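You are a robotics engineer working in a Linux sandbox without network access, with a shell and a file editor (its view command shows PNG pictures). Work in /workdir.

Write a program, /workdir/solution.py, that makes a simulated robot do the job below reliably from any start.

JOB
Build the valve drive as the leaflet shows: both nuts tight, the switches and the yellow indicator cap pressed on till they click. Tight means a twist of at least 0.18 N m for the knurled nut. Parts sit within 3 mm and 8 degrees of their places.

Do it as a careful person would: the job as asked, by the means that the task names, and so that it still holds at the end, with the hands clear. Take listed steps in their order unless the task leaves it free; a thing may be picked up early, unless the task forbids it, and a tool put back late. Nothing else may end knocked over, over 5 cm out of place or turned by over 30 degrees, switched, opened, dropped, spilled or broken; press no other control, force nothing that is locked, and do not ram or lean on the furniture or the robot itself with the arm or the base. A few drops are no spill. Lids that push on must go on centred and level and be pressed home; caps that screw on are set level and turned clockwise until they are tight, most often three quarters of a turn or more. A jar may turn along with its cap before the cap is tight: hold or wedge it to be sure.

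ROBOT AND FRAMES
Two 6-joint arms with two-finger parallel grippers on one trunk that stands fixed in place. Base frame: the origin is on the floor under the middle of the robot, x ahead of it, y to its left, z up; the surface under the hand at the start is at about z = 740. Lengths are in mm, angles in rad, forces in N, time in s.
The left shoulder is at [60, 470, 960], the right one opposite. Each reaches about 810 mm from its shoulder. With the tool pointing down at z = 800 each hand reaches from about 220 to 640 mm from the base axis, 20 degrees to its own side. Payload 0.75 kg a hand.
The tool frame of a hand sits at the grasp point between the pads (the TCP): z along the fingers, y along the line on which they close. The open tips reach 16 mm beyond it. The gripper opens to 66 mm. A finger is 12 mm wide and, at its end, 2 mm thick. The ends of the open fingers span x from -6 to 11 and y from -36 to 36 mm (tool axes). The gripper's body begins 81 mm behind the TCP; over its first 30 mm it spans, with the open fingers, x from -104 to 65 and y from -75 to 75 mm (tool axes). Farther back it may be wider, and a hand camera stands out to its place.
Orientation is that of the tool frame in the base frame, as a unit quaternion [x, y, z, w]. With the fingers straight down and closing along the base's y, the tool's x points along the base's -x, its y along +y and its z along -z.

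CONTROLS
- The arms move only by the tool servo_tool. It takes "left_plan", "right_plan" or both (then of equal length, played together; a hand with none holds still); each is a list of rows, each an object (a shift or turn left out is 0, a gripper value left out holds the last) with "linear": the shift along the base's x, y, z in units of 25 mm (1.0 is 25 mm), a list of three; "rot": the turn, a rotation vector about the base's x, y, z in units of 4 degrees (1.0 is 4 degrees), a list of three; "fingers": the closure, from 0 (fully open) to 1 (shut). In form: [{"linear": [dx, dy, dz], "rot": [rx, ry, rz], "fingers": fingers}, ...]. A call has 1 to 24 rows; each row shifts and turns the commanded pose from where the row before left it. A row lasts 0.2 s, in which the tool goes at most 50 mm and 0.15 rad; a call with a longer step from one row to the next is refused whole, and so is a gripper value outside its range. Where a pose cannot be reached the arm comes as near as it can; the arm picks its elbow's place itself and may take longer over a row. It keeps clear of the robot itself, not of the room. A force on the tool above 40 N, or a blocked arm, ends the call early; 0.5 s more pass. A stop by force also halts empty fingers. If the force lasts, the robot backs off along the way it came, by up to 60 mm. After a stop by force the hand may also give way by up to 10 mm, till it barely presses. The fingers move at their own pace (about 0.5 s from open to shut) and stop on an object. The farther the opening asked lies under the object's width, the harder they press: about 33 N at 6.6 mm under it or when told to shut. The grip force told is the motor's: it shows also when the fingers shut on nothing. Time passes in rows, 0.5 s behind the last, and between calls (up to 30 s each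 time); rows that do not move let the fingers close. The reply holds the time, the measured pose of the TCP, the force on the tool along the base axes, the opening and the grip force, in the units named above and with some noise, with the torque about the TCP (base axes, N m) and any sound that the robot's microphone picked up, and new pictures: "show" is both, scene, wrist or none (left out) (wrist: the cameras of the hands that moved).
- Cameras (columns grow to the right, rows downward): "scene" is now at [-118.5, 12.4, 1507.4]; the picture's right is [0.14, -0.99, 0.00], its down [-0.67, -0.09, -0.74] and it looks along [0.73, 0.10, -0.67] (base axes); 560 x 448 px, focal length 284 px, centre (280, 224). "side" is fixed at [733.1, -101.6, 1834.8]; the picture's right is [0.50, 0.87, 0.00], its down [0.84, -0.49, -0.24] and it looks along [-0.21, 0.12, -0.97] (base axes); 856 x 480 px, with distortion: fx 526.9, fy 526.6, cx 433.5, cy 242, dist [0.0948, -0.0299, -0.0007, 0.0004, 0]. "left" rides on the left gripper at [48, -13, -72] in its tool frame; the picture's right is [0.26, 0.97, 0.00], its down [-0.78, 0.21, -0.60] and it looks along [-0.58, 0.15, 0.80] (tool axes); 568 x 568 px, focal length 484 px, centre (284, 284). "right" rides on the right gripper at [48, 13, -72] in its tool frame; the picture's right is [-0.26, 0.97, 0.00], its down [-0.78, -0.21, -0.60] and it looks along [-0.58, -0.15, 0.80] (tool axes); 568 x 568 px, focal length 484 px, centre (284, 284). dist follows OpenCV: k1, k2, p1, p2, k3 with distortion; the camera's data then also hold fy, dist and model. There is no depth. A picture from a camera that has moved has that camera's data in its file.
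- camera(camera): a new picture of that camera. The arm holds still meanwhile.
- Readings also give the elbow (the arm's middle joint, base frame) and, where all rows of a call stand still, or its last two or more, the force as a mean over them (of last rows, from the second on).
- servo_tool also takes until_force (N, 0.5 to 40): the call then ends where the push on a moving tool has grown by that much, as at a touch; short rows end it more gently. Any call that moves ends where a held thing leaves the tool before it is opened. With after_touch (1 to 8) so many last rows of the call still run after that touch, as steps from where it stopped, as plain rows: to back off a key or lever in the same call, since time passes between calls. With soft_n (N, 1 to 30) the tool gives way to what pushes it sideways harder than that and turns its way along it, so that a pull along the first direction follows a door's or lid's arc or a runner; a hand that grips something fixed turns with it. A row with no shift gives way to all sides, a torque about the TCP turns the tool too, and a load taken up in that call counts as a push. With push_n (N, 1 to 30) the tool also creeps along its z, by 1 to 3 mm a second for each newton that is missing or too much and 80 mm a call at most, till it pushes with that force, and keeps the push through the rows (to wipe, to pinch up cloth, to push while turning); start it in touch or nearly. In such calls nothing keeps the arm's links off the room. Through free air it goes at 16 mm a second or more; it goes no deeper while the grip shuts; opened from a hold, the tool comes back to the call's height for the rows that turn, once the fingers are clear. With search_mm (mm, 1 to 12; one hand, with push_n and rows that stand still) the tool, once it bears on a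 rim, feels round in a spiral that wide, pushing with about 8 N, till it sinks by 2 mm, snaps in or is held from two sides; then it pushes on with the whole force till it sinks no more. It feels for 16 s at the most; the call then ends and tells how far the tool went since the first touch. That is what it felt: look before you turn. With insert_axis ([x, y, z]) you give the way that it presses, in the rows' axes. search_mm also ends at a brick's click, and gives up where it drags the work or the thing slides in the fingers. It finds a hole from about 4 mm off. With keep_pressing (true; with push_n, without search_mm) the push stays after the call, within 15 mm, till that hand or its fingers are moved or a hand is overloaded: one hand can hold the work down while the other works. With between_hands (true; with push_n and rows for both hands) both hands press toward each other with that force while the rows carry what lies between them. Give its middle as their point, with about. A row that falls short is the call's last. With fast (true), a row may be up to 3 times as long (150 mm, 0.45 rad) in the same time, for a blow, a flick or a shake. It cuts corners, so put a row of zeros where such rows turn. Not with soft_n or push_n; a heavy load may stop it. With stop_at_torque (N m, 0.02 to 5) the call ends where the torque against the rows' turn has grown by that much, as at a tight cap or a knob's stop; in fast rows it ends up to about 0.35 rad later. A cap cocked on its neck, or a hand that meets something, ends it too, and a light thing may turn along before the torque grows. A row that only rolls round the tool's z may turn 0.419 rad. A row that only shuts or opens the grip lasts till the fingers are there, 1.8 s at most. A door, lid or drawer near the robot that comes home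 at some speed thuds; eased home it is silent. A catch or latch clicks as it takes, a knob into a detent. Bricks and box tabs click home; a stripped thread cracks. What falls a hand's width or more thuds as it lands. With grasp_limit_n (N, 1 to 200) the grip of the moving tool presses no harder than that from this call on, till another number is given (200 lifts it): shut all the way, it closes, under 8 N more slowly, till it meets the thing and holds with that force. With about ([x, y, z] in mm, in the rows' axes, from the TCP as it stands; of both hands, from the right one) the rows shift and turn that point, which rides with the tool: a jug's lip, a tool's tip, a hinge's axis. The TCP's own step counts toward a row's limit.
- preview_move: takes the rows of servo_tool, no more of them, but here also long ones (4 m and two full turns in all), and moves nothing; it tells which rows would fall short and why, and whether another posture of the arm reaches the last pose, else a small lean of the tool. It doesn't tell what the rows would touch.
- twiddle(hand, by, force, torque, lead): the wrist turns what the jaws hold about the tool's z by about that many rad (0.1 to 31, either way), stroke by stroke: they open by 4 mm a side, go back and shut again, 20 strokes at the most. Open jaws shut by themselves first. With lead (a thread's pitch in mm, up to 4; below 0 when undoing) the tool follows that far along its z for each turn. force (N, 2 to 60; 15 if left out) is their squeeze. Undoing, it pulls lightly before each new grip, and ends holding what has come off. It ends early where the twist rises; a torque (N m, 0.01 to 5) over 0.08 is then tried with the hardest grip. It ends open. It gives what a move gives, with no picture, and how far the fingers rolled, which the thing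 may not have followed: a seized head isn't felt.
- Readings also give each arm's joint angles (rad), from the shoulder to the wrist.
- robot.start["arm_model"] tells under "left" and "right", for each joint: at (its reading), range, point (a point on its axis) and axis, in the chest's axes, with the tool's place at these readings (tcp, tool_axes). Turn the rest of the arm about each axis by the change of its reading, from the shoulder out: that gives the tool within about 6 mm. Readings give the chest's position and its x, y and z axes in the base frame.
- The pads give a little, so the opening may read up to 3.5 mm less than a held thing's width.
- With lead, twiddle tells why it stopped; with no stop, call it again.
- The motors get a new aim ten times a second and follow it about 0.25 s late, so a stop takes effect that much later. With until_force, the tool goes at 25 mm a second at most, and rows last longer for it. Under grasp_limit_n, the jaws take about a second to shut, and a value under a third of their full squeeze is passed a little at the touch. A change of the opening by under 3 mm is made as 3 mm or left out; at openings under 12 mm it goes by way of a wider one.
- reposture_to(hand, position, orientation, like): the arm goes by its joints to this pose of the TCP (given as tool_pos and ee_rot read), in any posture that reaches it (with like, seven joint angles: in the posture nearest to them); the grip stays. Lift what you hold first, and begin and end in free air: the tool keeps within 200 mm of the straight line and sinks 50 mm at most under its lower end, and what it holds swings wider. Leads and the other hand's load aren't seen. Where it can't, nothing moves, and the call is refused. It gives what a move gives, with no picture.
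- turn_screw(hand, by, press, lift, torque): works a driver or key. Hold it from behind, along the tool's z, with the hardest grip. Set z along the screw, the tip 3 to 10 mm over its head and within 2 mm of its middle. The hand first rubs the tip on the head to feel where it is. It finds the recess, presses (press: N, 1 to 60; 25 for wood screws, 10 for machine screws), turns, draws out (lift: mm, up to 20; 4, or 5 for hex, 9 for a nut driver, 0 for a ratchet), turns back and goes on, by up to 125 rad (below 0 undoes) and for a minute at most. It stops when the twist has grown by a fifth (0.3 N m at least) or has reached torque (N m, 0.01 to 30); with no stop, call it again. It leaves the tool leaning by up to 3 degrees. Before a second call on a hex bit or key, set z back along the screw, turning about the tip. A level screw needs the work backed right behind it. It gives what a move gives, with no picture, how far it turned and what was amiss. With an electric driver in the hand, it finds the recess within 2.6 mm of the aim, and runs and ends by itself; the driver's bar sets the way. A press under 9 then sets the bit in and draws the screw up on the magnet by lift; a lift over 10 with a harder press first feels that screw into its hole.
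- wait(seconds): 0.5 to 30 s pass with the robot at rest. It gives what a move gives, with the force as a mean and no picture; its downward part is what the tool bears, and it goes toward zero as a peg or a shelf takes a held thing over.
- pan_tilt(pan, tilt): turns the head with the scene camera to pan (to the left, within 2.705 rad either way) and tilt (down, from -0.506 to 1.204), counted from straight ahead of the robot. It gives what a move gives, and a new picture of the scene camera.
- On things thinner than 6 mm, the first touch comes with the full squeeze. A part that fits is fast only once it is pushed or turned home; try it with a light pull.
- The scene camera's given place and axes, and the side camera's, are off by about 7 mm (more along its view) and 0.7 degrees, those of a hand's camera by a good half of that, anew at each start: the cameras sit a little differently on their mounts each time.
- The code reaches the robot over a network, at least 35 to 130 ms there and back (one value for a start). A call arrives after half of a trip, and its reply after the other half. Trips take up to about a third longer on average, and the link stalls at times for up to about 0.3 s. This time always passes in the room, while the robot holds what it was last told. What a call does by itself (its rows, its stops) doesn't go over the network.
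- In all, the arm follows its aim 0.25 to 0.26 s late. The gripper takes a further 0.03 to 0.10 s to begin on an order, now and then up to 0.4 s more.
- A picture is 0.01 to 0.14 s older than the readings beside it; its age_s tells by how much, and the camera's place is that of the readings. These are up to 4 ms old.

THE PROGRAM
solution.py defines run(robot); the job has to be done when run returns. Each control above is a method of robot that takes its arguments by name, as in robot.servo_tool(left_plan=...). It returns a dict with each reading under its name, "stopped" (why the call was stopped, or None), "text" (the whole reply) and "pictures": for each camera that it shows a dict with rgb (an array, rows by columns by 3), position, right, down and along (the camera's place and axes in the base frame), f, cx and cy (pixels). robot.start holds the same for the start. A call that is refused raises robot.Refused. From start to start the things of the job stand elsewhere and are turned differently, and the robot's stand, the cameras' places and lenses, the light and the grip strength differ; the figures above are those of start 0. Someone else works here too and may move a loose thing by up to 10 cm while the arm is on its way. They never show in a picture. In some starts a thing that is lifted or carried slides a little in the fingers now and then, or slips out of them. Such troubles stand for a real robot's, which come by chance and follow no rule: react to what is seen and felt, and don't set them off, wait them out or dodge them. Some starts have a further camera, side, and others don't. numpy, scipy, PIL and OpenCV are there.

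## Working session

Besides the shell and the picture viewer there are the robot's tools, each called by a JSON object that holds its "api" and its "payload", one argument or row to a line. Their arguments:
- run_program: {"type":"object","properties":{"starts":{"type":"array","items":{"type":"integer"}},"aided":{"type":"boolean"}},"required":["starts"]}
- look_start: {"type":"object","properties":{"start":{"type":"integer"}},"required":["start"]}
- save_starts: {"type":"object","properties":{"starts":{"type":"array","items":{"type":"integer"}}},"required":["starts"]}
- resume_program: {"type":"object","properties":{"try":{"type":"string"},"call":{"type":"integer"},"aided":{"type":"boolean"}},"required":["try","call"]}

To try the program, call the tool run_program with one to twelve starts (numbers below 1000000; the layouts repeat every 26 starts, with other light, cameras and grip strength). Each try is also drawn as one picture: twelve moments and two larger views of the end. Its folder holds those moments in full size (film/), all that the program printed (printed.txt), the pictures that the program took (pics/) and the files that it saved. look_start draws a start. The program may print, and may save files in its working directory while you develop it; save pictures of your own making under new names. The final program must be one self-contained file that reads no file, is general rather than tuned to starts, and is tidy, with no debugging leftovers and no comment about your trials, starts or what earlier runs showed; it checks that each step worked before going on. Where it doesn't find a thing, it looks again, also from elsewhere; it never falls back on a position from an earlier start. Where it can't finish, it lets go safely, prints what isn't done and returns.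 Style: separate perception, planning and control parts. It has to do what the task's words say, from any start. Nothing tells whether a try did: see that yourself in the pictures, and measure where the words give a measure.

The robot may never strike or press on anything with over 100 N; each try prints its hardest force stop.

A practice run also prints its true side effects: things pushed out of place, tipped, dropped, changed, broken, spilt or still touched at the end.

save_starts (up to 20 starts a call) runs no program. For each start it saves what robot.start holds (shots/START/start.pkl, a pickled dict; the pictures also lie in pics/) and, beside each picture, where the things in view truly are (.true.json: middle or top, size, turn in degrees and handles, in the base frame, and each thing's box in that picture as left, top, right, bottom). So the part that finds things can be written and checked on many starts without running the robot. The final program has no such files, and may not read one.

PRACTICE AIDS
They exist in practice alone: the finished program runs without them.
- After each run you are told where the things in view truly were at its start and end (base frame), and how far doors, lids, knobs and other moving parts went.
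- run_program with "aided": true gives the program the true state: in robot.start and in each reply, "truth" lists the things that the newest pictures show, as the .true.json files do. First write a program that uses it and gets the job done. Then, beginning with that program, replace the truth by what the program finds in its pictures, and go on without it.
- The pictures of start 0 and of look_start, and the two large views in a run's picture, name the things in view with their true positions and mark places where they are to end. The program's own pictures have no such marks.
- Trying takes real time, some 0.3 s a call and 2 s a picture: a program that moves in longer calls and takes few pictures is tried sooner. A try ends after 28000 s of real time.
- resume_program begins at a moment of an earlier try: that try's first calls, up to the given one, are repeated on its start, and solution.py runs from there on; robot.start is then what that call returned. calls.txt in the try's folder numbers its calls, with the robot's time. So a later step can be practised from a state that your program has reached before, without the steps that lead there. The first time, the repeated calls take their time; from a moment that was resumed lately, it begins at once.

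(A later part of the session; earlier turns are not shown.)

{"api": "run_program", "payload": {
  "starts": [2,4,7,10,13],
  "aided": true
}}

```text
start 2: the program ran to its end; ended at 142 s after 131 calls; force stops 1, the hardest at 40 N; side effects: none; picture: runs/010_start2/film.png
truly, at the start (base frame, mm): valve drive casting middle [416.0, 132.0, 788.0], turned 42.0 degrees; drive motor middle [431.0, 496.0, 759.0], turned -103.0 degrees; small gear middle [382.0, 415.0, 752.0], turned -26.0 degrees; medium gear middle [353.0, 349.0, 752.0], turned 23.0 degrees; large gear middle [433.0, 554.0, 747.0], turned -72.0 degrees; output wheel middle [305.0, 552.0, 774.0], turned 162.0 degrees; top plate middle [524.0, -161.0, 757.0], turned 158.0 degrees; spacer sleeve middle [438.0, 302.0, 771.0], turned 4.0 degrees; switch cam middle [421.0, -110.0, 749.0], turned -76.0 degrees; spacer sleeve middle [426.0, 379.0, 771.0], turned 27.0 degrees; switch cam middle [437.0, -59.0, 749.0], turned -174.0 degrees; knurled nut middle [473.0, -303.0, 747.0], turned -129.0 degrees; limit switch middle [345.0, -177.0, 754.0], turned -90.0 degrees; knurled nut middle [333.0, -134.0, 752.0], turned -163.0 degrees; limit switch middle [384.0, -144.0, 751.0], turned 80.0 degrees; indicator cap middle [392.0, -296.0, 747.0], turned 116.0 degrees
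truly, at the end (base frame, mm): valve drive casting middle [416.0, 132.0, 788.0], turned 42.0 degrees; drive motor middle [431.0, 496.0, 759.0], turned -103.0 degrees; small gear middle [382.0, 415.0, 752.0], turned -26.0 degrees; medium gear middle [353.0, 349.0, 752.0], turned 23.0 degrees; large gear middle [433.0, 554.0, 747.0], turned -72.0 degrees; output wheel middle [305.0, 552.0, 774.0], turned 162.0 degrees; top plate middle [524.0, -161.0, 757.0], turned 158.0 degrees; spacer sleeve middle [438.0, 302.0, 771.0], turned 4.0 degrees; switch cam middle [421.0, -110.0, 749.0], turned -76.0 degrees; spacer sleeve middle [426.0, 379.0, 771.0], turned 27.0 degrees; switch cam middle [437.0, -59.0, 749.0], turned -174.0 degrees; knurled nut middle [473.0, -303.0, 747.0], turned -129.0 degrees; limit switch middle [345.0, -177.0, 754.0], turned -90.0 degrees; knurled nut middle [333.0, -134.0, 752.0], turned -163.0 degrees; limit switch middle [384.0, -144.0, 751.0], turned 80.0 degrees; indicator cap middle [392.0, -296.0, 747.0], turned 116.0 degrees
cast l 0.88 543 [-4.2  4.4  2.8 -1.1 -2.1  5.9]
cast l 0.73 286 [ 7.6 -4.9 -4.9  0.1  1.3  3.1]
cast l 0.72 304 [ 0.2 -0.3  0.  -0.1 -0.  -0. ]
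left [174.8  44.2  92.7]>4! [0.2 1.4 0.3]>3 [-1.6 -0.6  0.2]>4! [0.1 2.  0.5]>4! [ 0.1  0.8 -1.2]>4! [ 1.8 -2.6  3. ]>3 [-0.3 -0.8 -2.3]>4! [[ -4.2 -27.1 -16.3   1.2  -0.9  14. ]
 [  4.5  -0.7   1.7   4.7   9.8  14.7]]
cast r 0.85 499 [ 0.  15.9  8.7 -1.6 -0.8  2.7]
cast r 0.79 395 [-1.2 -0.6 -0.8 -0.1 -0.2 -0.1]
cast r 0.81 479 [ 0.8 -1.3 -0.8  0.2  0.1  0.2]
right [-0.8  2.5 -2.4]>2 [ 1.2 -2.7 -0.9]>4! [-0.1  0.4  1.2]>0 [-0.5  1.  -1.5]>3 [0.7 0.7 2.6]>1 [1.  2.8 1.1]>4! [-1.   1.5  1.6]>1 [ 0.5 -0.3 -0.4]>0 [[ -2.  -36.3  -7.1  -3.5 -12.7  -4.2]
 [  5.3  -7.1   7.1   5.3   2.3   7.1]]

start 4: the program ran to its end; ended at 136 s after 116 calls; force stops 0; side effects: none; picture: runs/010_start4/film.png
truly, at the start (base frame, mm): valve drive casting middle [540.0, -11.0, 788.0], turned 14.0 degrees; drive motor middle [633.0, 415.0, 754.0], turned -20.0 degrees; small gear middle [670.0, 172.0, 747.0], turned -6.0 degrees; medium gear middle [476.0, 208.0, 752.0], turned 133.0 degrees; large gear middle [448.0, 413.0, 747.0], turned -145.0 degrees; output wheel middle [582.0, 201.0, 779.0], turned -157.0 degrees; top plate middle [650.0, -417.0, 758.0], turned -112.0 degrees; spacer sleeve middle [528.0, 298.0, 771.0], turned 151.0 degrees; switch cam middle [518.0, -240.0, 749.0], turned 46.0 degrees; spacer sleeve middle [573.0, 337.0, 771.0], turned 157.0 degrees; switch cam middle [578.0, -321.0, 749.0], turned -128.0 degrees; knurled nut middle [622.0, -247.0, 752.0], turned 119.0 degrees; limit switch middle [515.0, -444.0, 746.0], turned -69.0 degrees; knurled nut middle [472.0, -388.0, 753.0], turned -101.0 degrees; limit switch middle [514.0, -370.0, 751.0], turned -40.0 degrees; indicator cap middle [692.0, -259.0, 747.0], turned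 -3.0 degrees
truly, at the end (base frame, mm): valve drive casting middle [540.0, -11.0, 788.0], turned 14.0 degrees; drive motor middle [633.0, 415.0, 754.0], turned -20.0 degrees; small gear middle [670.0, 172.0, 747.0], turned -6.0 degrees; medium gear middle [476.0, 208.0, 752.0], turned 133.0 degrees; large gear middle [448.0, 413.0, 747.0], turned -145.0 degrees; output wheel middle [582.0, 201.0, 779.0], turned -157.0 degrees; top plate middle [650.0, -417.0, 758.0], turned -112.0 degrees; spacer sleeve middle [528.0, 298.0, 771.0], turned 151.0 degrees; switch cam middle [518.0, -240.0, 749.0], turned 46.0 degrees; spacer sleeve middle [573.0, 337.0, 771.0], turned 157.0 degrees; switch cam middle [578.0, -321.0, 749.0], turned -128.0 degrees; knurled nut middle [622.0, -247.0, 752.0], turned 119.0 degrees; limit switch middle [515.0, -444.0, 746.0], turned -69.0 degrees; knurled nut middle [472.0, -388.0, 753.0], turned -101.0 degrees; limit switch middle [514.0, -370.0, 751.0], turned -40.0 degrees; indicator cap middle [692.0, -259.0, 747.0], turned -3.0 degrees
cast l 0.83 497 [-12.6   8.4   2.   -1.9  -3.1   3.6]
cast l 0.79 377 [ 3.6 -1.8 -3.3  0.2  1.   0.9]
cast l 0.84 432 [-0.5 -1.5 -0.8  0.2 -0.1 -0.1]
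left [ 3.  -2.1  4.9]>1 [0.1 2.2 1. ]>4! [-1.7  0.5 -1.6]>4! [-0.1  0.3  0.1]>0 [2.7 1.2 4.3]>4! [ 1.  -1.3 -0.7]>2 [ 2.3 -0.4  2.1]>1 [[ -2.4 -36.8  -8.8  -2.2  -7.8  -2.5]
 [  1.2  -4.1  -3.5   1.1   2.6   1.3]]
cast r 0.86 521 [-11.2  -0.2   2.9   1.4   0.2  -4.6]
cast r 0.82 435 [-1.5 -1.  -1.3  0.  -0.3 -0.2]
cast r 0.86 489 [ 0.6 -1.4 -0.9  0.2  0.1  0.2]
right [-0.6  1.6  1.4]>2 [1.5 0.1 0.6]>1 [0.1 0.7 1.3]>0 [-0.3 -0.   1.1]>0 [-1.  -0.4 -2.1]>4 [ 0.5  1.  -0.5]>1 [-0.3 -0.1  0.4]>0 [-2.6 -2.3 -2.4]>4! [[ -2.6 -36.  -11.    0.9  -3.9  -3.6]
 [  1.4  -6.    0.    2.    2.8  -0.1]]

start 7: the program ran to its end; ended at 144 s after 133 calls; force stops 0; side effects: none; picture: runs/010_start7/film.png
truly, at the start (base frame, mm): valve drive casting middle [539.0, -65.0, 788.0], turned 177.0 degrees; drive motor middle [539.0, 372.0, 759.0], turned 25.0 degrees; small gear middle [490.0, 260.0, 752.0], turned -60.0 degrees; medium gear middle [651.0, 377.0, 752.0], turned -107.0 degrees; large gear middle [572.0, 195.0, 752.0], turned 79.0 degrees; output wheel middle [575.0, 271.0, 779.0], turned -146.0 degrees; top plate middle [664.0, -296.0, 759.0], turned 79.0 degrees; spacer sleeve middle [447.0, 318.0, 766.0], turned 80.0 degrees; switch cam middle [564.0, -434.0, 744.0], turned 158.0 degrees; spacer sleeve middle [668.0, 299.0, 771.0], turned -39.0 degrees; switch cam middle [656.0, -451.0, 744.0], turned -43.0 degrees; knurled nut middle [450.0, -279.0, 750.0], turned -120.0 degrees; limit switch middle [479.0, -374.0, 751.0], turned -87.0 degrees; knurled nut middle [452.0, -453.0, 747.0], turned -33.0 degrees; limit switch middle [541.0, -385.0, 751.0], turned -96.0 degrees; indicator cap middle [549.0, -344.0, 752.0], turned -177.0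 degrees
truly, at the end (base frame, mm): valve drive casting middle [539.0, -65.0, 788.0], turned 177.0 degrees; drive motor middle [539.0, 372.0, 759.0], turned 25.0 degrees; small gear middle [490.0, 260.0, 752.0], turned -60.0 degrees; medium gear middle [651.0, 377.0, 752.0], turned -107.0 degrees; large gear middle [572.0, 195.0, 752.0], turned 79.0 degrees; output wheel middle [575.0, 271.0, 779.0], turned -146.0 degrees; top plate middle [664.0, -296.0, 759.0], turned 79.0 degrees; spacer sleeve middle [447.0, 318.0, 766.0], turned 80.0 degrees; switch cam middle [564.0, -434.0, 744.0], turned 158.0 degrees; spacer sleeve middle [668.0, 299.0, 771.0], turned -39.0 degrees; switch cam middle [656.0, -451.0, 744.0], turned -43.0 degrees; knurled nut middle [450.0, -279.0, 750.0], turned -120.0 degrees; limit switch middle [479.0, -374.0, 751.0], turned -87.0 degrees; knurled nut middle [452.0, -453.0, 747.0], turned -33.0 degrees; limit switch middle [541.0, -385.0, 751.0], turned -96.0 degrees; indicator cap middle [549.0, -344.0, 752.0], turned -177.0 degrees
cast l 0.87 517 [-2.5  4.7  1.6 -1.2  0.8 -1.8]
cast l 0.80 400 [-1.2  0.5  0.3 -0.1 -0.5 -0.4]
cast l 0.85 427 [-1.  -1.3 -1.4  0.1 -0.   0. ]
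left [ 0.2 -1.7  1.2]>4! [ 0.6  0.1 -1.5]>0 [ 1.5 -2.   5.1]>2 [-1.5  2.  -2. ]>4! [ 0.2 -1.7 -1.6]>2 [ 0.1  1.  -1. ]>4! [ 0.2 -1.4  3.2]>4! [[ -1.  -37.3 -12.   -0.9  -3.8  -1.6]
 [  0.7   1.5  -8.4   2.6   3.5   0.9]]
cast r 0.77 464 [-11.4  -7.3  -0.2   2.1   0.2  -2.7]
cast r 0.79 419 [-1.2 -1.  -1.   0.1 -0.2 -0.1]
cast r 0.83 467 [ 1.  -0.9 -1.2  0.1  0.1  0.1]
right [-3.1  1.4  0.6]>4! [ 0.1  0.5 -0.6]>0 [ 1.1 -0.2  1.6]>4! [-0.6 -1.2 -1.2]>4! [ 1.2  2.2 -0.5]>4! [ 0.  -1.3 -0.6]>3 [-0.2  1.8  0.2]>2 [-0.3  1.1  5.3]>4! [[ -1.6 -38.   -9.3  -1.8  -5.9  -2.1]
 [  4.4  -5.8  -1.3   3.6   4.2   2. ]]

start 10: the program ran to its end; ended at 158 s after 129 calls; force stops 0; side effects: none; picture: runs/010_start10/film.png
truly, at the start (base frame, mm): valve drive casting middle [481.0, 37.0, 788.0], turned -105.0 degrees; drive motor middle [606.0, 453.0, 754.0], turned -12.0 degrees; small gear middle [431.0, 234.0, 752.0], turned -61.0 degrees; medium gear middle [522.0, 392.0, 752.0], turned 77.0 degrees; large gear middle [572.0, 274.0, 752.0], turned 37.0 degrees; output wheel middle [460.0, 390.0, 779.0], turned 176.0 degrees; top plate middle [584.0, -245.0, 761.0], turned -91.0 degrees; spacer sleeve middle [511.0, 440.0, 766.0], turned -14.0 degrees; switch cam middle [454.0, -217.0, 749.0], turned -133.0 degrees; spacer sleeve middle [396.0, 369.0, 766.0], turned -98.0 degrees; switch cam middle [537.0, -211.0, 749.0], turned -126.0 degrees; knurled nut middle [469.0, -383.0, 747.0], turned -102.0 degrees; limit switch middle [446.0, -168.0, 751.0], turned -135.0 degrees; knurled nut middle [412.0, -377.0, 747.0], turned 137.0 degrees; limit switch middle [451.0, -330.0, 754.0], turned -91.0 degrees; indicator cap middle [481.0, -266.0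, 752.0], turned 29.0 degrees
truly, at the end (base frame, mm): valve drive casting middle [481.0, 37.0, 788.0], turned -105.0 degrees; drive motor middle [606.0, 453.0, 754.0], turned -12.0 degrees; small gear middle [431.0, 234.0, 752.0], turned -61.0 degrees; medium gear middle [522.0, 392.0, 752.0], turned 77.0 degrees; large gear middle [572.0, 274.0, 752.0], turned 37.0 degrees; output wheel middle [460.0, 390.0, 779.0], turned 176.0 degrees; top plate middle [584.0, -245.0, 761.0], turned -91.0 degrees; spacer sleeve middle [511.0, 440.0, 766.0], turned -14.0 degrees; switch cam middle [454.0, -217.0, 749.0], turned -133.0 degrees; spacer sleeve middle [396.0, 369.0, 766.0], turned -98.0 degrees; switch cam middle [537.0, -211.0, 749.0], turned -126.0 degrees; knurled nut middle [469.0, -383.0, 747.0], turned -102.0 degrees; limit switch middle [446.0, -168.0, 751.0], turned -135.0 degrees; knurled nut middle [412.0, -377.0, 747.0], turned 137.0 degrees; limit switch middle [451.0, -330.0, 754.0], turned -91.0 degrees; indicator cap middle [481.0, -266.0, 752.0], turned 29.0 degrees
cast l 0.83 524 [  6.3 -10.   -4.1   2.2   1.   -1.6]
cast l 0.68 291 [-2.  -4.3 -4.1  0.6 -0.3 -0.5]
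cast l 0.83 452 [-0.7 -0.8 -1.   0.2 -0.  -0.1]
left [-3.8 -1.9  1.5]>4! [-0.4 -0.5 -4.5]>4! [-2.5 -0.1  1.4]>4! [-6.2  4.5  2.8]>4! [-1.9  2.3 -1.8]>4 [ 0.1 -1.8  2.4]>4! [-1.2  1.5 -1.4]>3 [[ -6.8 -23.6 -14.7   3.3   3.4  -3.8]
 [ -2.7  11.   -2.8  11.6  17.1  -0.3]]
cast r 0.86 537 [  4.1 -11.   -7.6   1.3   2.1  -1.7]
cast r 0.81 414 [1.4 0.2 0.2 0.  0.4 0.2]
cast r 0.84 461 [ 0.2 -1.6 -1.2  0.3 -0.   0. ]
right [4.2 1.8 4.2]>4! [ 0.3 -0.5  0.3]>0 [-0.3  0.8  1.8]>2 [-0.  -0.8 -1.6]>1 [-0.7 -0.5  0. ]>4! [0.3 0.8 1.7]>1 [ 1.5 -0.6  0.3]>2 [-0.3 -0.6  1.1]>0 [[ -3.4 -30.7 -12.1   0.4  -6.1  -3.4]
 [  1.5  -3.2  -0.6   2.7   5.    1.5]]

start 13: the program ran to its end; ended at 172 s after 143 calls; force stops 1, the hardest at 43 N; side effects: none; picture: runs/010_start13/film.png
truly, at the start (base frame, mm): valve drive casting middle [553.0, 128.0, 788.0], turned 106.0 degrees; drive motor middle [578.0, 497.0, 759.0], turned 80.0 degrees; small gear middle [437.0, 457.0, 752.0], turned -99.0 degrees; medium gear middle [512.0, 379.0, 752.0], turned 59.0 degrees; large gear middle [529.0, 441.0, 752.0], turned 86.0 degrees; output wheel middle [494.0, 559.0, 774.0], turned -109.0 degrees; top plate middle [555.0, -88.0, 761.0], turned 0.0 degrees; spacer sleeve middle [506.0, 497.0, 771.0], turned 62.0 degrees; switch cam middle [564.0, -44.0, 749.0], turned -109.0 degrees; spacer sleeve middle [632.0, 411.0, 766.0], turned -152.0 degrees; switch cam middle [503.0, -150.0, 749.0], turned -90.0 degrees; knurled nut middle [394.0, -78.0, 747.0], turned -73.0 degrees; limit switch middle [422.0, -284.0, 746.0], turned 12.0 degrees; knurled nut middle [400.0, -174.0, 749.0], turned 70.0 degrees; limit switch middle [529.0, -299.0, 746.0], turned -129.0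 degrees; indicator cap middle [635.0, -143.0, 747.0], turned -6.0 degrees
truly, at the end (base frame, mm): valve drive casting middle [553.0, 128.0, 788.0], turned 106.0 degrees; drive motor middle [658.0, 635.0, 759.0], turned 57.0 degrees; small gear middle [512.0, 652.0, 752.0], turned -121.0 degrees; medium gear middle [551.0, 551.0, 752.0], turned 37.0 degrees; large gear middle [590.0, 602.0, 752.0], turned 64.0 degrees; output wheel middle [540.0, 713.0, 768.0], turned -30.0 degrees; top plate middle [555.0, -88.0, 761.0], turned 0.0 degrees; spacer sleeve middle [591.0, 663.0, 771.0], turned 40.0 degrees; switch cam middle [564.0, -44.0, 749.0], turned -109.0 degrees; spacer sleeve middle [670.0, 429.0, 766.0], turned 103.0 degrees; switch cam middle [503.0, -150.0, 749.0], turned -90.0 degrees; knurled nut middle [394.0, -78.0, 747.0], turned -73.0 degrees; limit switch middle [422.0, -284.0, 746.0], turned 12.0 degrees; knurled nut middle [400.0, -174.0, 749.0], turned 70.0 degrees; limit switch middle [529.0, -299.0, 746.0], turned -129.0 degrees; indicator cap middle [635.0, -143.0, 747.0], turned -6.0 degrees
cast l 0.82 518 [ 7.2 -3.6  0.3  1.  -0.5  3.7]
cast l 0.67 301 [ 6.4 -3.8 -6.3  0.8  0.8  1.9]
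cast l 0.66 293 [ 0.4 -0.4 -0.4 -0.  -0.   0.1]
left [ 93.6 -40.4  91.8]>4! [-3.1 -2.6 -3.5]>4! [-5.1  0.3 -3.3]>4! [-2.7 -2.6 -0.6]>4! [-1.6 -2.2 -0.4]>4! [-6.  -1.6  0.7]>4! [-2.9 -1.2 -1.4]>4! [[-12.  -41.2   0.   13.5  -7.1  -9.9]
 [ -7.   -0.7  12.6  16.5  -3.8  -6.8]]
cast r 0.84 500 [ 2.8 -4.6 -3.9  1.1 -1.5  4.7]
cast r 0.80 434 [-0.5 -0.2 -0.9 -0.1 -0.1 -0.1]
cast r 0.85 451 [ 0.8 -1.1 -0.5  0.1  0.   0.1]
right [0.  0.2 0. ]>0 [-1.5 -0.7 -1.2]>4! [ 1.  -2.2 -2.8]>4 [-2.2 -2.3 -1.9]>4! [-0.3  1.3  0.1]>1 [ 1.2 -0.9 -1.4]>4! [-2.2  0.5  1.5]>4! [ 1.5 -3.8  2.5]>4! [[ -8.6 -42.3   0.   -5.3 -16.1  -8.6]
 [ -0.9 -23.1  11.3   6.   -6.    1.5]]
```

```bash
cd /workdir; ls; wc -l src/* dev/*.py tools/*; ls runs
```

```text
dev
pics
runs
shots
solution.py
src
start0
tools
      0 src/__pycache__
    225 src/s10_geometry.py
     99 src/s20_models.py
     59 src/s25_kinematics.py
    222 src/s30_tracking.py
     83 src/s35_calibration.py
    162 src/s50_arm.py
     35 dev/kin.py
     27 dev/rig.py
     23 dev/simple.py
     44 dev/viz.py
      9 tools/an1.py
     21 tools/an_ctl.py
     17 tools/an_ctl2.py
     14 tools/an_err.py
     30 tools/an_err2.py
     39 tools/fit_cast.py
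     38 tools/fit_fingers.py
     10 tools/layouts.py
     17 tools/mont.py
     20 tools/reach.py
   1194 total
003_start0
004_start0
005_start0
006_start0
007_start0
007_start20
007_start3
008_start1
008_start2
009_start0
009_start1
009_start2
009_start3
009_start4
009_start5
009_start6
009_start7
010_start10
010_start13
010_start2
010_start4
010_start7wc: src/__pycache__: Is a directory
```

```bash
cd /workdir; cat src/s10_geometry.py src/s20_models.py src/s25_kinematics.py
```

```text
import itertools

import cv2
import numpy as np
from scipy.optimize import least_squares
from scipy.spatial import ConvexHull
from scipy.spatial.transform import Rotation

# =====================================================================================
# Geometry: poses are 4 x 4 matrices, lengths are mm, angles are rad
# =====================================================================================

DEG = np.pi / 180
X, Y, Z = np.eye(3)


def rot_x(a):
    c, s = np.cos(a), np.sin(a)
    return np.array([[1, 0, 0], [0, c, -s], [0, s, c]])


def rot_y(a):
    c, s = np.cos(a), np.sin(a)
    return np.array([[c, 0, s], [0, 1, 0], [-s, 0, c]])


def rot_z(a):
    c, s = np.cos(a), np.sin(a)
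    return np.array([[c, -s, 0], [s, c, 0], [0, 0, 1]])


def rot(vector):
    return cv2.Rodrigues(np.asarray(vector, float))[0]


def rotvec(R):
    return Rotation.from_matrix(R).as_rotvec()


def pose(p=(0, 0, 0), R=None):
    T = np.eye(4)
    T[:3, 3] = p
    if R is not None:
        T[:3, :3] = R
    return T


def inv(T):
    return pose(-T[:3, :3].T @ T[:3, 3], T[:3, :3].T)


def apply(T, points):
    return np.asarray(points, float) @ T[:3, :3].T + T[:3, 3]


def nudged(T, step):
    """T shifted by step[:3] and turned about its own origin by step[3:] (parent's axes)."""
    return pose(T[:3, 3] + step[:3], rot(step[3:]) @ T[:3, :3])


def shifted(T, shift):
    return pose(T[:3, 3] + shift, T[:3, :3])


def turned(T, vector, centre):
    """T turned by a rotation vector about a point."""
    R = rot(vector)
    return pose(centre + R @ (T[:3, 3] - centre), R @ T[:3, :3])


def gap(goal, T):
    """The step that nudges T onto goal."""
    return np.r_[goal[:3, 3] - T[:3, 3], rotvec(goal[:3, :3] @ T[:3, :3].T)]


def norm(v):
    return float(np.linalg.norm(v))


def unit(v):
    return v / max(norm(v), 1e-9)


def wrap(angle, period=2 * np.pi):
    return (angle + period / 2) % period - period / 2


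def heading(v):
    return float(np.arctan2(v[1], v[0]))


def angle_between(a, b):
    return float(np.arccos(np.clip(unit(a) @ unit(b), -1, 1)))


def shortest_turn(a, b):
    """Rotation vector that takes direction a to direction b."""
    return unit(np.cross(a, b)) * angle_between(a, b)


def skew(v):
    return np.array([[0, -v[2], v[1]], [v[2], 0, -v[0]], [-v[1], v[0], 0]])


class Body:
    """A rigid shape: convex solids that hide and collide, and edges that show in pictures."""

    def __init__(self):
        self.cylinders = np.zeros((0, 5))    # x, y, radius, bottom, top
        self.hulls = []                      # (corners, planes)
        self.outlines = np.zeros((0, 6))     # cylinders whose sides show, and their weight
        self.points = np.zeros((0, 3))
        self.tangents = np.zeros((0, 3))
        self.weights = np.zeros(0)

    def edge(self, points, tangents, weight):
        if weight:
            self.points = np.vstack([self.points, points])
            self.tangents = np.vstack([self.tangents, np.broadcast_to(tangents, points.shape)])
            self.weights = np.r_[self.weights, np.full(len(points), float(weight))]
        return self

    def line(self, a, b, count, weight=1.0):
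        a, b = np.array(a, float), np.array(b, float)
        along = (np.arange(count)[:, None] + 0.5) / count
        return self.edge(a + along * (b - a), unit(b - a), weight)

    def circle(self, x, y, z, radius, count=32, weight=1.0, arc=(0, 2 * np.pi)):
        a = arc[0] + (arc[1] - arc[0]) * (np.arange(count) + 0.5) / count
        c, s, o = np.cos(a), np.sin(a), np.zeros(count)
        return self.edge(np.c_[x + radius * c, y + radius * s, z + o], np.c_[-s, c, o], weight)

    def cylinder(self, x, y, radius, bottom, top, sides=1.0):
        self.cylinders = np.vstack([self.cylinders, [x, y, radius, bottom, top]])
        if sides:
            self.outlines = np.vstack([self.outlines, [x, y, radius, bottom, top, sides]])
        return self

    def hull(self, corners):
        corners = np.array(corners, float)
        planes = np.unique(ConvexHull(corners).equations.round(5), axis=0)
        self.hulls.append((corners, planes))
        return self

    def box(self, xs, ys, zs):
        return self.hull(list(itertools.product(xs, ys, zs)))

    def rectangle(self, xs, ys, z, counts, weight=1.0):
        for y in ys:
            self.line((xs[0], y, z), (xs[1], y, z), counts[0], weight)
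        for x in xs:
            self.line((x, ys[0], z), (x, ys[1], z), counts[1], weight)
        return self

    def add(self, other, T, weight=1.0):
        """Join another body at pose T, which has to keep its cylinders upright."""
        def moved(rows):
            rows = rows.copy()
            rows[:, :2] = rows[:, :2] @ T[:2, :2].T + T[:2, 3]
            rows[:, 3:5] += T[2, 3]
            return rows
        self.cylinders = np.vstack([self.cylinders, moved(other.cylinders)])
        for corners, planes in other.hulls:
            self.hulls.append((apply(T, corners), planes @ inv(T)))
        if weight:
            self.outlines = np.vstack([self.outlines, moved(other.outlines) * [1, 1, 1, 1, 1, weight]])
            self.points = np.vstack([self.points, apply(T, other.points)])
            self.tangents = np.vstack([self.tangents, other.tangents @ T[:3, :3].T])
            self.weights = np.r_[self.weights, other.weights * weight]
        return self

    def edges(self, eye, per_side=8):
        """All edge samples as seen from eye, with the sides of the cylinders."""
        x, y, radius, bottom, top, weight = self.outlines.T
        away = np.hypot(eye[0] - x, eye[1] - y)
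        half = np.arccos(np.clip(radius / np.maximum(away, 1e-6), 0, 1))
        angle = np.arctan2(eye[1] - y, eye[0] - x)[:, None] + half[:, None] * [-1, 1]
        sides = np.empty((len(x), 2, per_side, 3))
        sides[..., 0] = (x[:, None] + radius[:, None] * np.cos(angle))[..., None]
        sides[..., 1] = (y[:, None] + radius[:, None] * np.sin(angle))[..., None]
        along = (np.arange(per_side) + 1) / (per_side + 1)
        sides[..., 2] = (bottom[:, None] + (top - bottom)[:, None] * along)[:, None]
        weight = np.repeat(weight * (away > 1.5 * radius), 2 * per_side)
        sides = sides.reshape(-1, 3)
        return (np.vstack([self.points, sides]),
                np.vstack([self.tangents, np.tile(Z, (len(sides), 1))]),
                np.r_[self.weights, weight])

    def hides(self, points, eye, margin=-0.15):
        """Which of the points lie behind the solids, grown by margin, as seen from eye."""
        ray = eye - points
        ray[np.abs(ray) < 1e-9] = 1e-9
        hidden = np.zeros(len(points), bool)
        if len(self.cylinders):
            x, y, radius, bottom, top = self.cylinders.T
            ox, oy = points[:, :1] - x, points[:, 1:2] - y
            a = ray[:, :1] ** 2 + ray[:, 1:2] ** 2
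            b = (ox * ray[:, :1] + oy * ray[:, 1:2]) / a
            root = np.sqrt(np.maximum(b * b - (ox * ox + oy * oy - (radius + margin) ** 2) / a, 0))
            low = (bottom - margin - points[:, 2:]) / ray[:, 2:]
            high = (top + margin - points[:, 2:]) / ray[:, 2:]
            enter = np.maximum(np.maximum(-b - root, np.minimum(low, high)), 0)
            leave = np.minimum(np.minimum(-b + root, np.maximum(low, high)), 1)
            hidden |= (leave > enter).any(1)
        for _, planes in self.hulls:
            height = points @ planes[:, :3].T + planes[:, 3] - margin
            rate = ray @ planes[:, :3].T
            cross = -height / np.where(np.abs(rate) < 1e-9, 1e-9, rate)
            enter = np.where(rate <= -1e-9, cross, 0).max(1)
            leave = np.where(rate > -1e-9, cross, 1).min(1)
            hidden |= np.minimum(leave, 1) > np.maximum(enter, 0)
        return hidden

    def distance(self, points):
        """Signed distance of points from the solids (a lower bound near the corners of hulls)."""
        nearest = np.full(points.shape[:-1], np.inf)
        if len(self.cylinders):
            x, y, radius, bottom, top = self.cylinders.T
            out = np.hypot(points[..., :1] - x, points[..., 1:2] - y) - radius
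            up = np.maximum(bottom - points[..., 2:], points[..., 2:] - top)
            apart = np.hypot(np.maximum(out, 0), np.maximum(up, 0))
            nearest = (apart + np.minimum(np.maximum(out, up), 0)).min(-1)
        for _, planes in self.hulls:
            nearest = np.minimum(nearest, (points @ planes[:, :3].T + planes[:, 3]).max(-1))
        return nearest
from s10_geometry import *  # LINK

# =====================================================================================
# Shapes of the gripper, the casting and the parts
# =====================================================================================

HANDS = ("left", "right")
SIDE = {"left": -1, "right": 1}
FULL_OPENING = 66.0
TIP = np.array([4.2, 0.0, 16.0])         # middle of the fingertips in the tool frame


def nominal_mount(hand):
    along = unit(np.array([-0.5766, -0.1529 * SIDE[hand], 0.8026]))
    right = unit(np.cross(along, Z))
    return pose([48.3, 12.94 * SIDE[hand], -72.0], np.c_[right, np.cross(along, right), along])


def finger_point(side, opening, x, back, out=0.0):
    """A point of a finger, back mm behind its tip and out mm outside its inner face."""
    return (x, side * (opening / 2 + 0.088 * back + out), TIP[2] - back)


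def fingers_body(opening):
    body = Body()
    for side in (-1, 1):
        def at(x, back, out=0.0):
            return finger_point(side, opening, x, back, out)
        body.line(at(9.2, 0), at(-0.8, 0), 8, 1.5)
        body.line(at(-0.8, 0), at(-17.8, 50), 24)
        body.line(at(9.2, 0), at(19.2, 50), 16, 0.5)
        body.line(at(9.2, 0, 1.6), at(19.2, 50, 18.6), 24)
        body.line(at(3.1, 18), at(8.8, 46), 12, 0.5)
        body.line(at(3.1, 18), at(-6.6, 46), 12, 0.5)
    return body


def finger_solids(opening):
    body = Body()
    for side in (-1, 1):
        def section(xs, back, thick):
            return [finger_point(side, opening, x, back, out) for x in xs for out in (0, thick)]
        body.hull(section((-0.8, 9.2), 0, 1.6) + section((-26.3, 24.2), 75, 27))
        body.hull(section((10, 21.5), 59, 23) + section((10, 29), 64, 26)
                  + section((10, 33), 72, 28) + section((10, 33), 85, 28))
    return body


def gripper_points(opening):
    """Points on the skin of the gripper (tool frame), and which of them belong to the fingers."""
    points = []
    for side in (-1, 1):
        for back in (0, 4, 8, 13, 19, 26, 34, 43, 52, 61, 70):
            across = np.linspace(-0.8 - 0.34 * back, 9.2 + 0.2 * back + 9 * (back > 65), 3 + back // 15)
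            points += [finger_point(side, opening, x, back, out)
                       for x in across for out in (0, 1.6 + 0.34 * back)]
    on_finger = len(points)
    for xs, ys, zs, steps in GRIPPER_BLOCKS:
        grid = [np.linspace(a, b, n) for (a, b), n in zip((xs, ys, zs), steps)]
        points += [p for p in itertools.product(*grid) if p[0] in xs or p[1] in ys or p[2] == zs[1]]
    return np.array(points), np.arange(len(points)) < on_finger


# Rail, hand camera (either side), motor housing, and the bracket opposite the camera.
GRIPPER_BLOCKS = [((-27, 36), (-75, 75), (-100, -70), (5, 11, 2)),
                  ((42, 66), (-26, 26), (-93, -68), (3, 5, 2)),
                  ((-35, 35), (-45, 45), (-160, -100), (3, 4, 3)),
                  ((-128, -60), (-28, 28), (-160, -100), (4, 3, 3))]

# The casting's frame lies on the bench under its middle, with x toward the output wheel.
BENCH_Z = 740.0
DECK = 24.0
MOTOR_X, PIN_X, BUSH_X, POST_X = -55.0, (-34.0, -10.0, 17.0), 47.0, (-96.0, 96.0)
SHOULDERS = (45.0, 52.0, 59.0)
RING_TOP, PIN_TOP, BUSH_TOP, POST_TOP = 29.0, 81.0, 65.0, 95.0


def casting_body():
    body = Body()
    body.box((-124.6, 124.6), (-54.7, 54.7), (0, 13.3))
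    body.rectangle((-124.6, 124.6), (-54.7, 54.7), 13.3, (50, 24))
    body.box((-111.1, 111.1), (-33.7, 33.7), (13.3, 22.5))
    body.rectangle((-111.1, 111.1), (-33.7, 33.7), 22.5, (44, 14), 0.7)
    for x, y in itertools.product((-76, 76), (-26, 26)):
        body.circle(x, y, DECK + 0.65, 3.5, 16, 1.5)
    body.cylinder(MOTOR_X, 0, 16, 22.5, RING_TOP, 0)
    body.circle(MOTOR_X, 0, 28.7, 15.6, 40, 0.7).circle(MOTOR_X, 0, DECK, 16, 40, 0.5)
    for x, shoulder in zip(PIN_X, SHOULDERS):
        body.cylinder(x, 0, 4, 22.5, shoulder - 0.2).cylinder(x, 0, 2.5, shoulder - 0.2, PIN_TOP - 2)
        body.circle(x, 0, shoulder - 0.2, 4, 12).circle(x, 0, DECK, 4, 12)
        body.circle(x, 0, PIN_TOP - 2, 2.5, 10, 0.5)
    body.cylinder(BUSH_X, 0, 10.5, 22.5, 53.5).cylinder(BUSH_X, 0, 7.4, 53.5, BUSH_TOP)
    body.circle(BUSH_X, 0, BUSH_TOP, 7.4, 24).circle(BUSH_X, 0, BUSH_TOP, 4.9, 24)
    body.circle(BUSH_X, 0, 53.5, 7.4, 24).circle(BUSH_X, 0, 53.5, 10.5, 24, 0.5)
    body.circle(BUSH_X, 0, DECK, 10.5, 24)
    for x in POST_X:
        body.cylinder(x, 0, 3.8, 22.5, POST_TOP - 1)
        body.circle(x, 0, DECK, 3.8, 12).circle(x, 0, POST_TOP - 1.2, 3.8, 12, 0.5)
    return body
from s20_models import *  # LINK

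# =====================================================================================
# Kinematics of the arms (joints: base, shoulder, elbow, forearm roll, wrist pitch, wrist roll)
# =====================================================================================

SHOULDER = {"left": np.array([60.0, 470.0, 960.0]), "right": np.array([60.0, -470.0, 960.0])}
UPPER_ARM = np.array([60.0, 0.0, 300.0])
FOREARM, HAND_LENGTH = 300.0, 199.5
REACH = 598.0            # farthest useful distance of the wrist from the shoulder


def forward(hand, q, with_jacobian=False):
    side = SIDE[hand]
    base = rot_z(side * q[0])
    upper = base @ rot_y(q[1])
    fore = upper @ rot_y(q[2])
    rolled = fore @ rot_z(side * q[3])
    R = rolled @ rot_y(q[4]) @ rot_z(side * q[5])
    elbow = SHOULDER[hand] + upper @ UPPER_ARM
    wrist = elbow + FOREARM * fore[:, 2]
    T = pose(wrist + HAND_LENGTH * R[:, 2], R)
    if not with_jacobian:
        return T
    axes = np.array([side * Z, base[:, 1], base[:, 1], side * fore[:, 2], rolled[:, 1], side * R[:, 2]])
    pivots = np.array([SHOULDER[hand], SHOULDER[hand], elbow, wrist, wrist, wrist])
    return T, np.vstack([np.cross(axes, T[:3, 3] - pivots).T, axes.T])


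def wrist_of(hand, T):
    return T[:3, 3] - HAND_LENGTH * T[:3, 2] - SHOULDER[hand]


def inverse(hand, T):
    """Joint angles, elbow up; a pose out of reach gives the stretched arm."""
    side, wrist, upper = SIDE[hand], wrist_of(hand, T), norm(UPPER_ARM)
    offset = np.arctan2(UPPER_ARM[0], UPPER_ARM[2])
    bend = np.arccos(np.clip((wrist @ wrist - upper ** 2 - FOREARM ** 2) / (2 * upper * FOREARM), -1, 1))
    shoulder = np.arctan2(norm(wrist[:2]), wrist[2]) - offset
    shoulder -= np.arctan2(FOREARM * np.sin(bend), upper + FOREARM * np.cos(bend))
    M = (rot_z(heading(wrist)) @ rot_y(shoulder + bend + offset)).T @ T[:3, :3]
    return np.array([side * heading(wrist), shoulder, bend + offset, side * np.arctan2(M[1, 2], M[0, 2]),
                     np.arccos(np.clip(M[2, 2], -1, 1)), side * np.arctan2(M[2, 1], -M[2, 0])])


def bearing(hand, point):
    return heading(point[:2] - SHOULDER[hand][:2])


def tool_axes(azimuth, lean=0.0, roll=0.0):
    """Fingers down, leaning toward the azimuth; unrolled, the camera is behind and below them."""
    return rot_z(azimuth) @ rot_y(np.pi - lean) @ rot_z(roll)


def comfortable(hand, T, reach=REACH):
    """Whether the arm takes this pose well away from its limits and its singular wrist."""
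    q = inverse(hand, T)
    return bool(norm(wrist_of(hand, T)) <= reach and q[1] < 1.19 and q[2] < 2.6 and abs(q[3]) < 1.75
                and 0.24 < q[4] < 2.05 and abs(q[5]) < 2.85)
```

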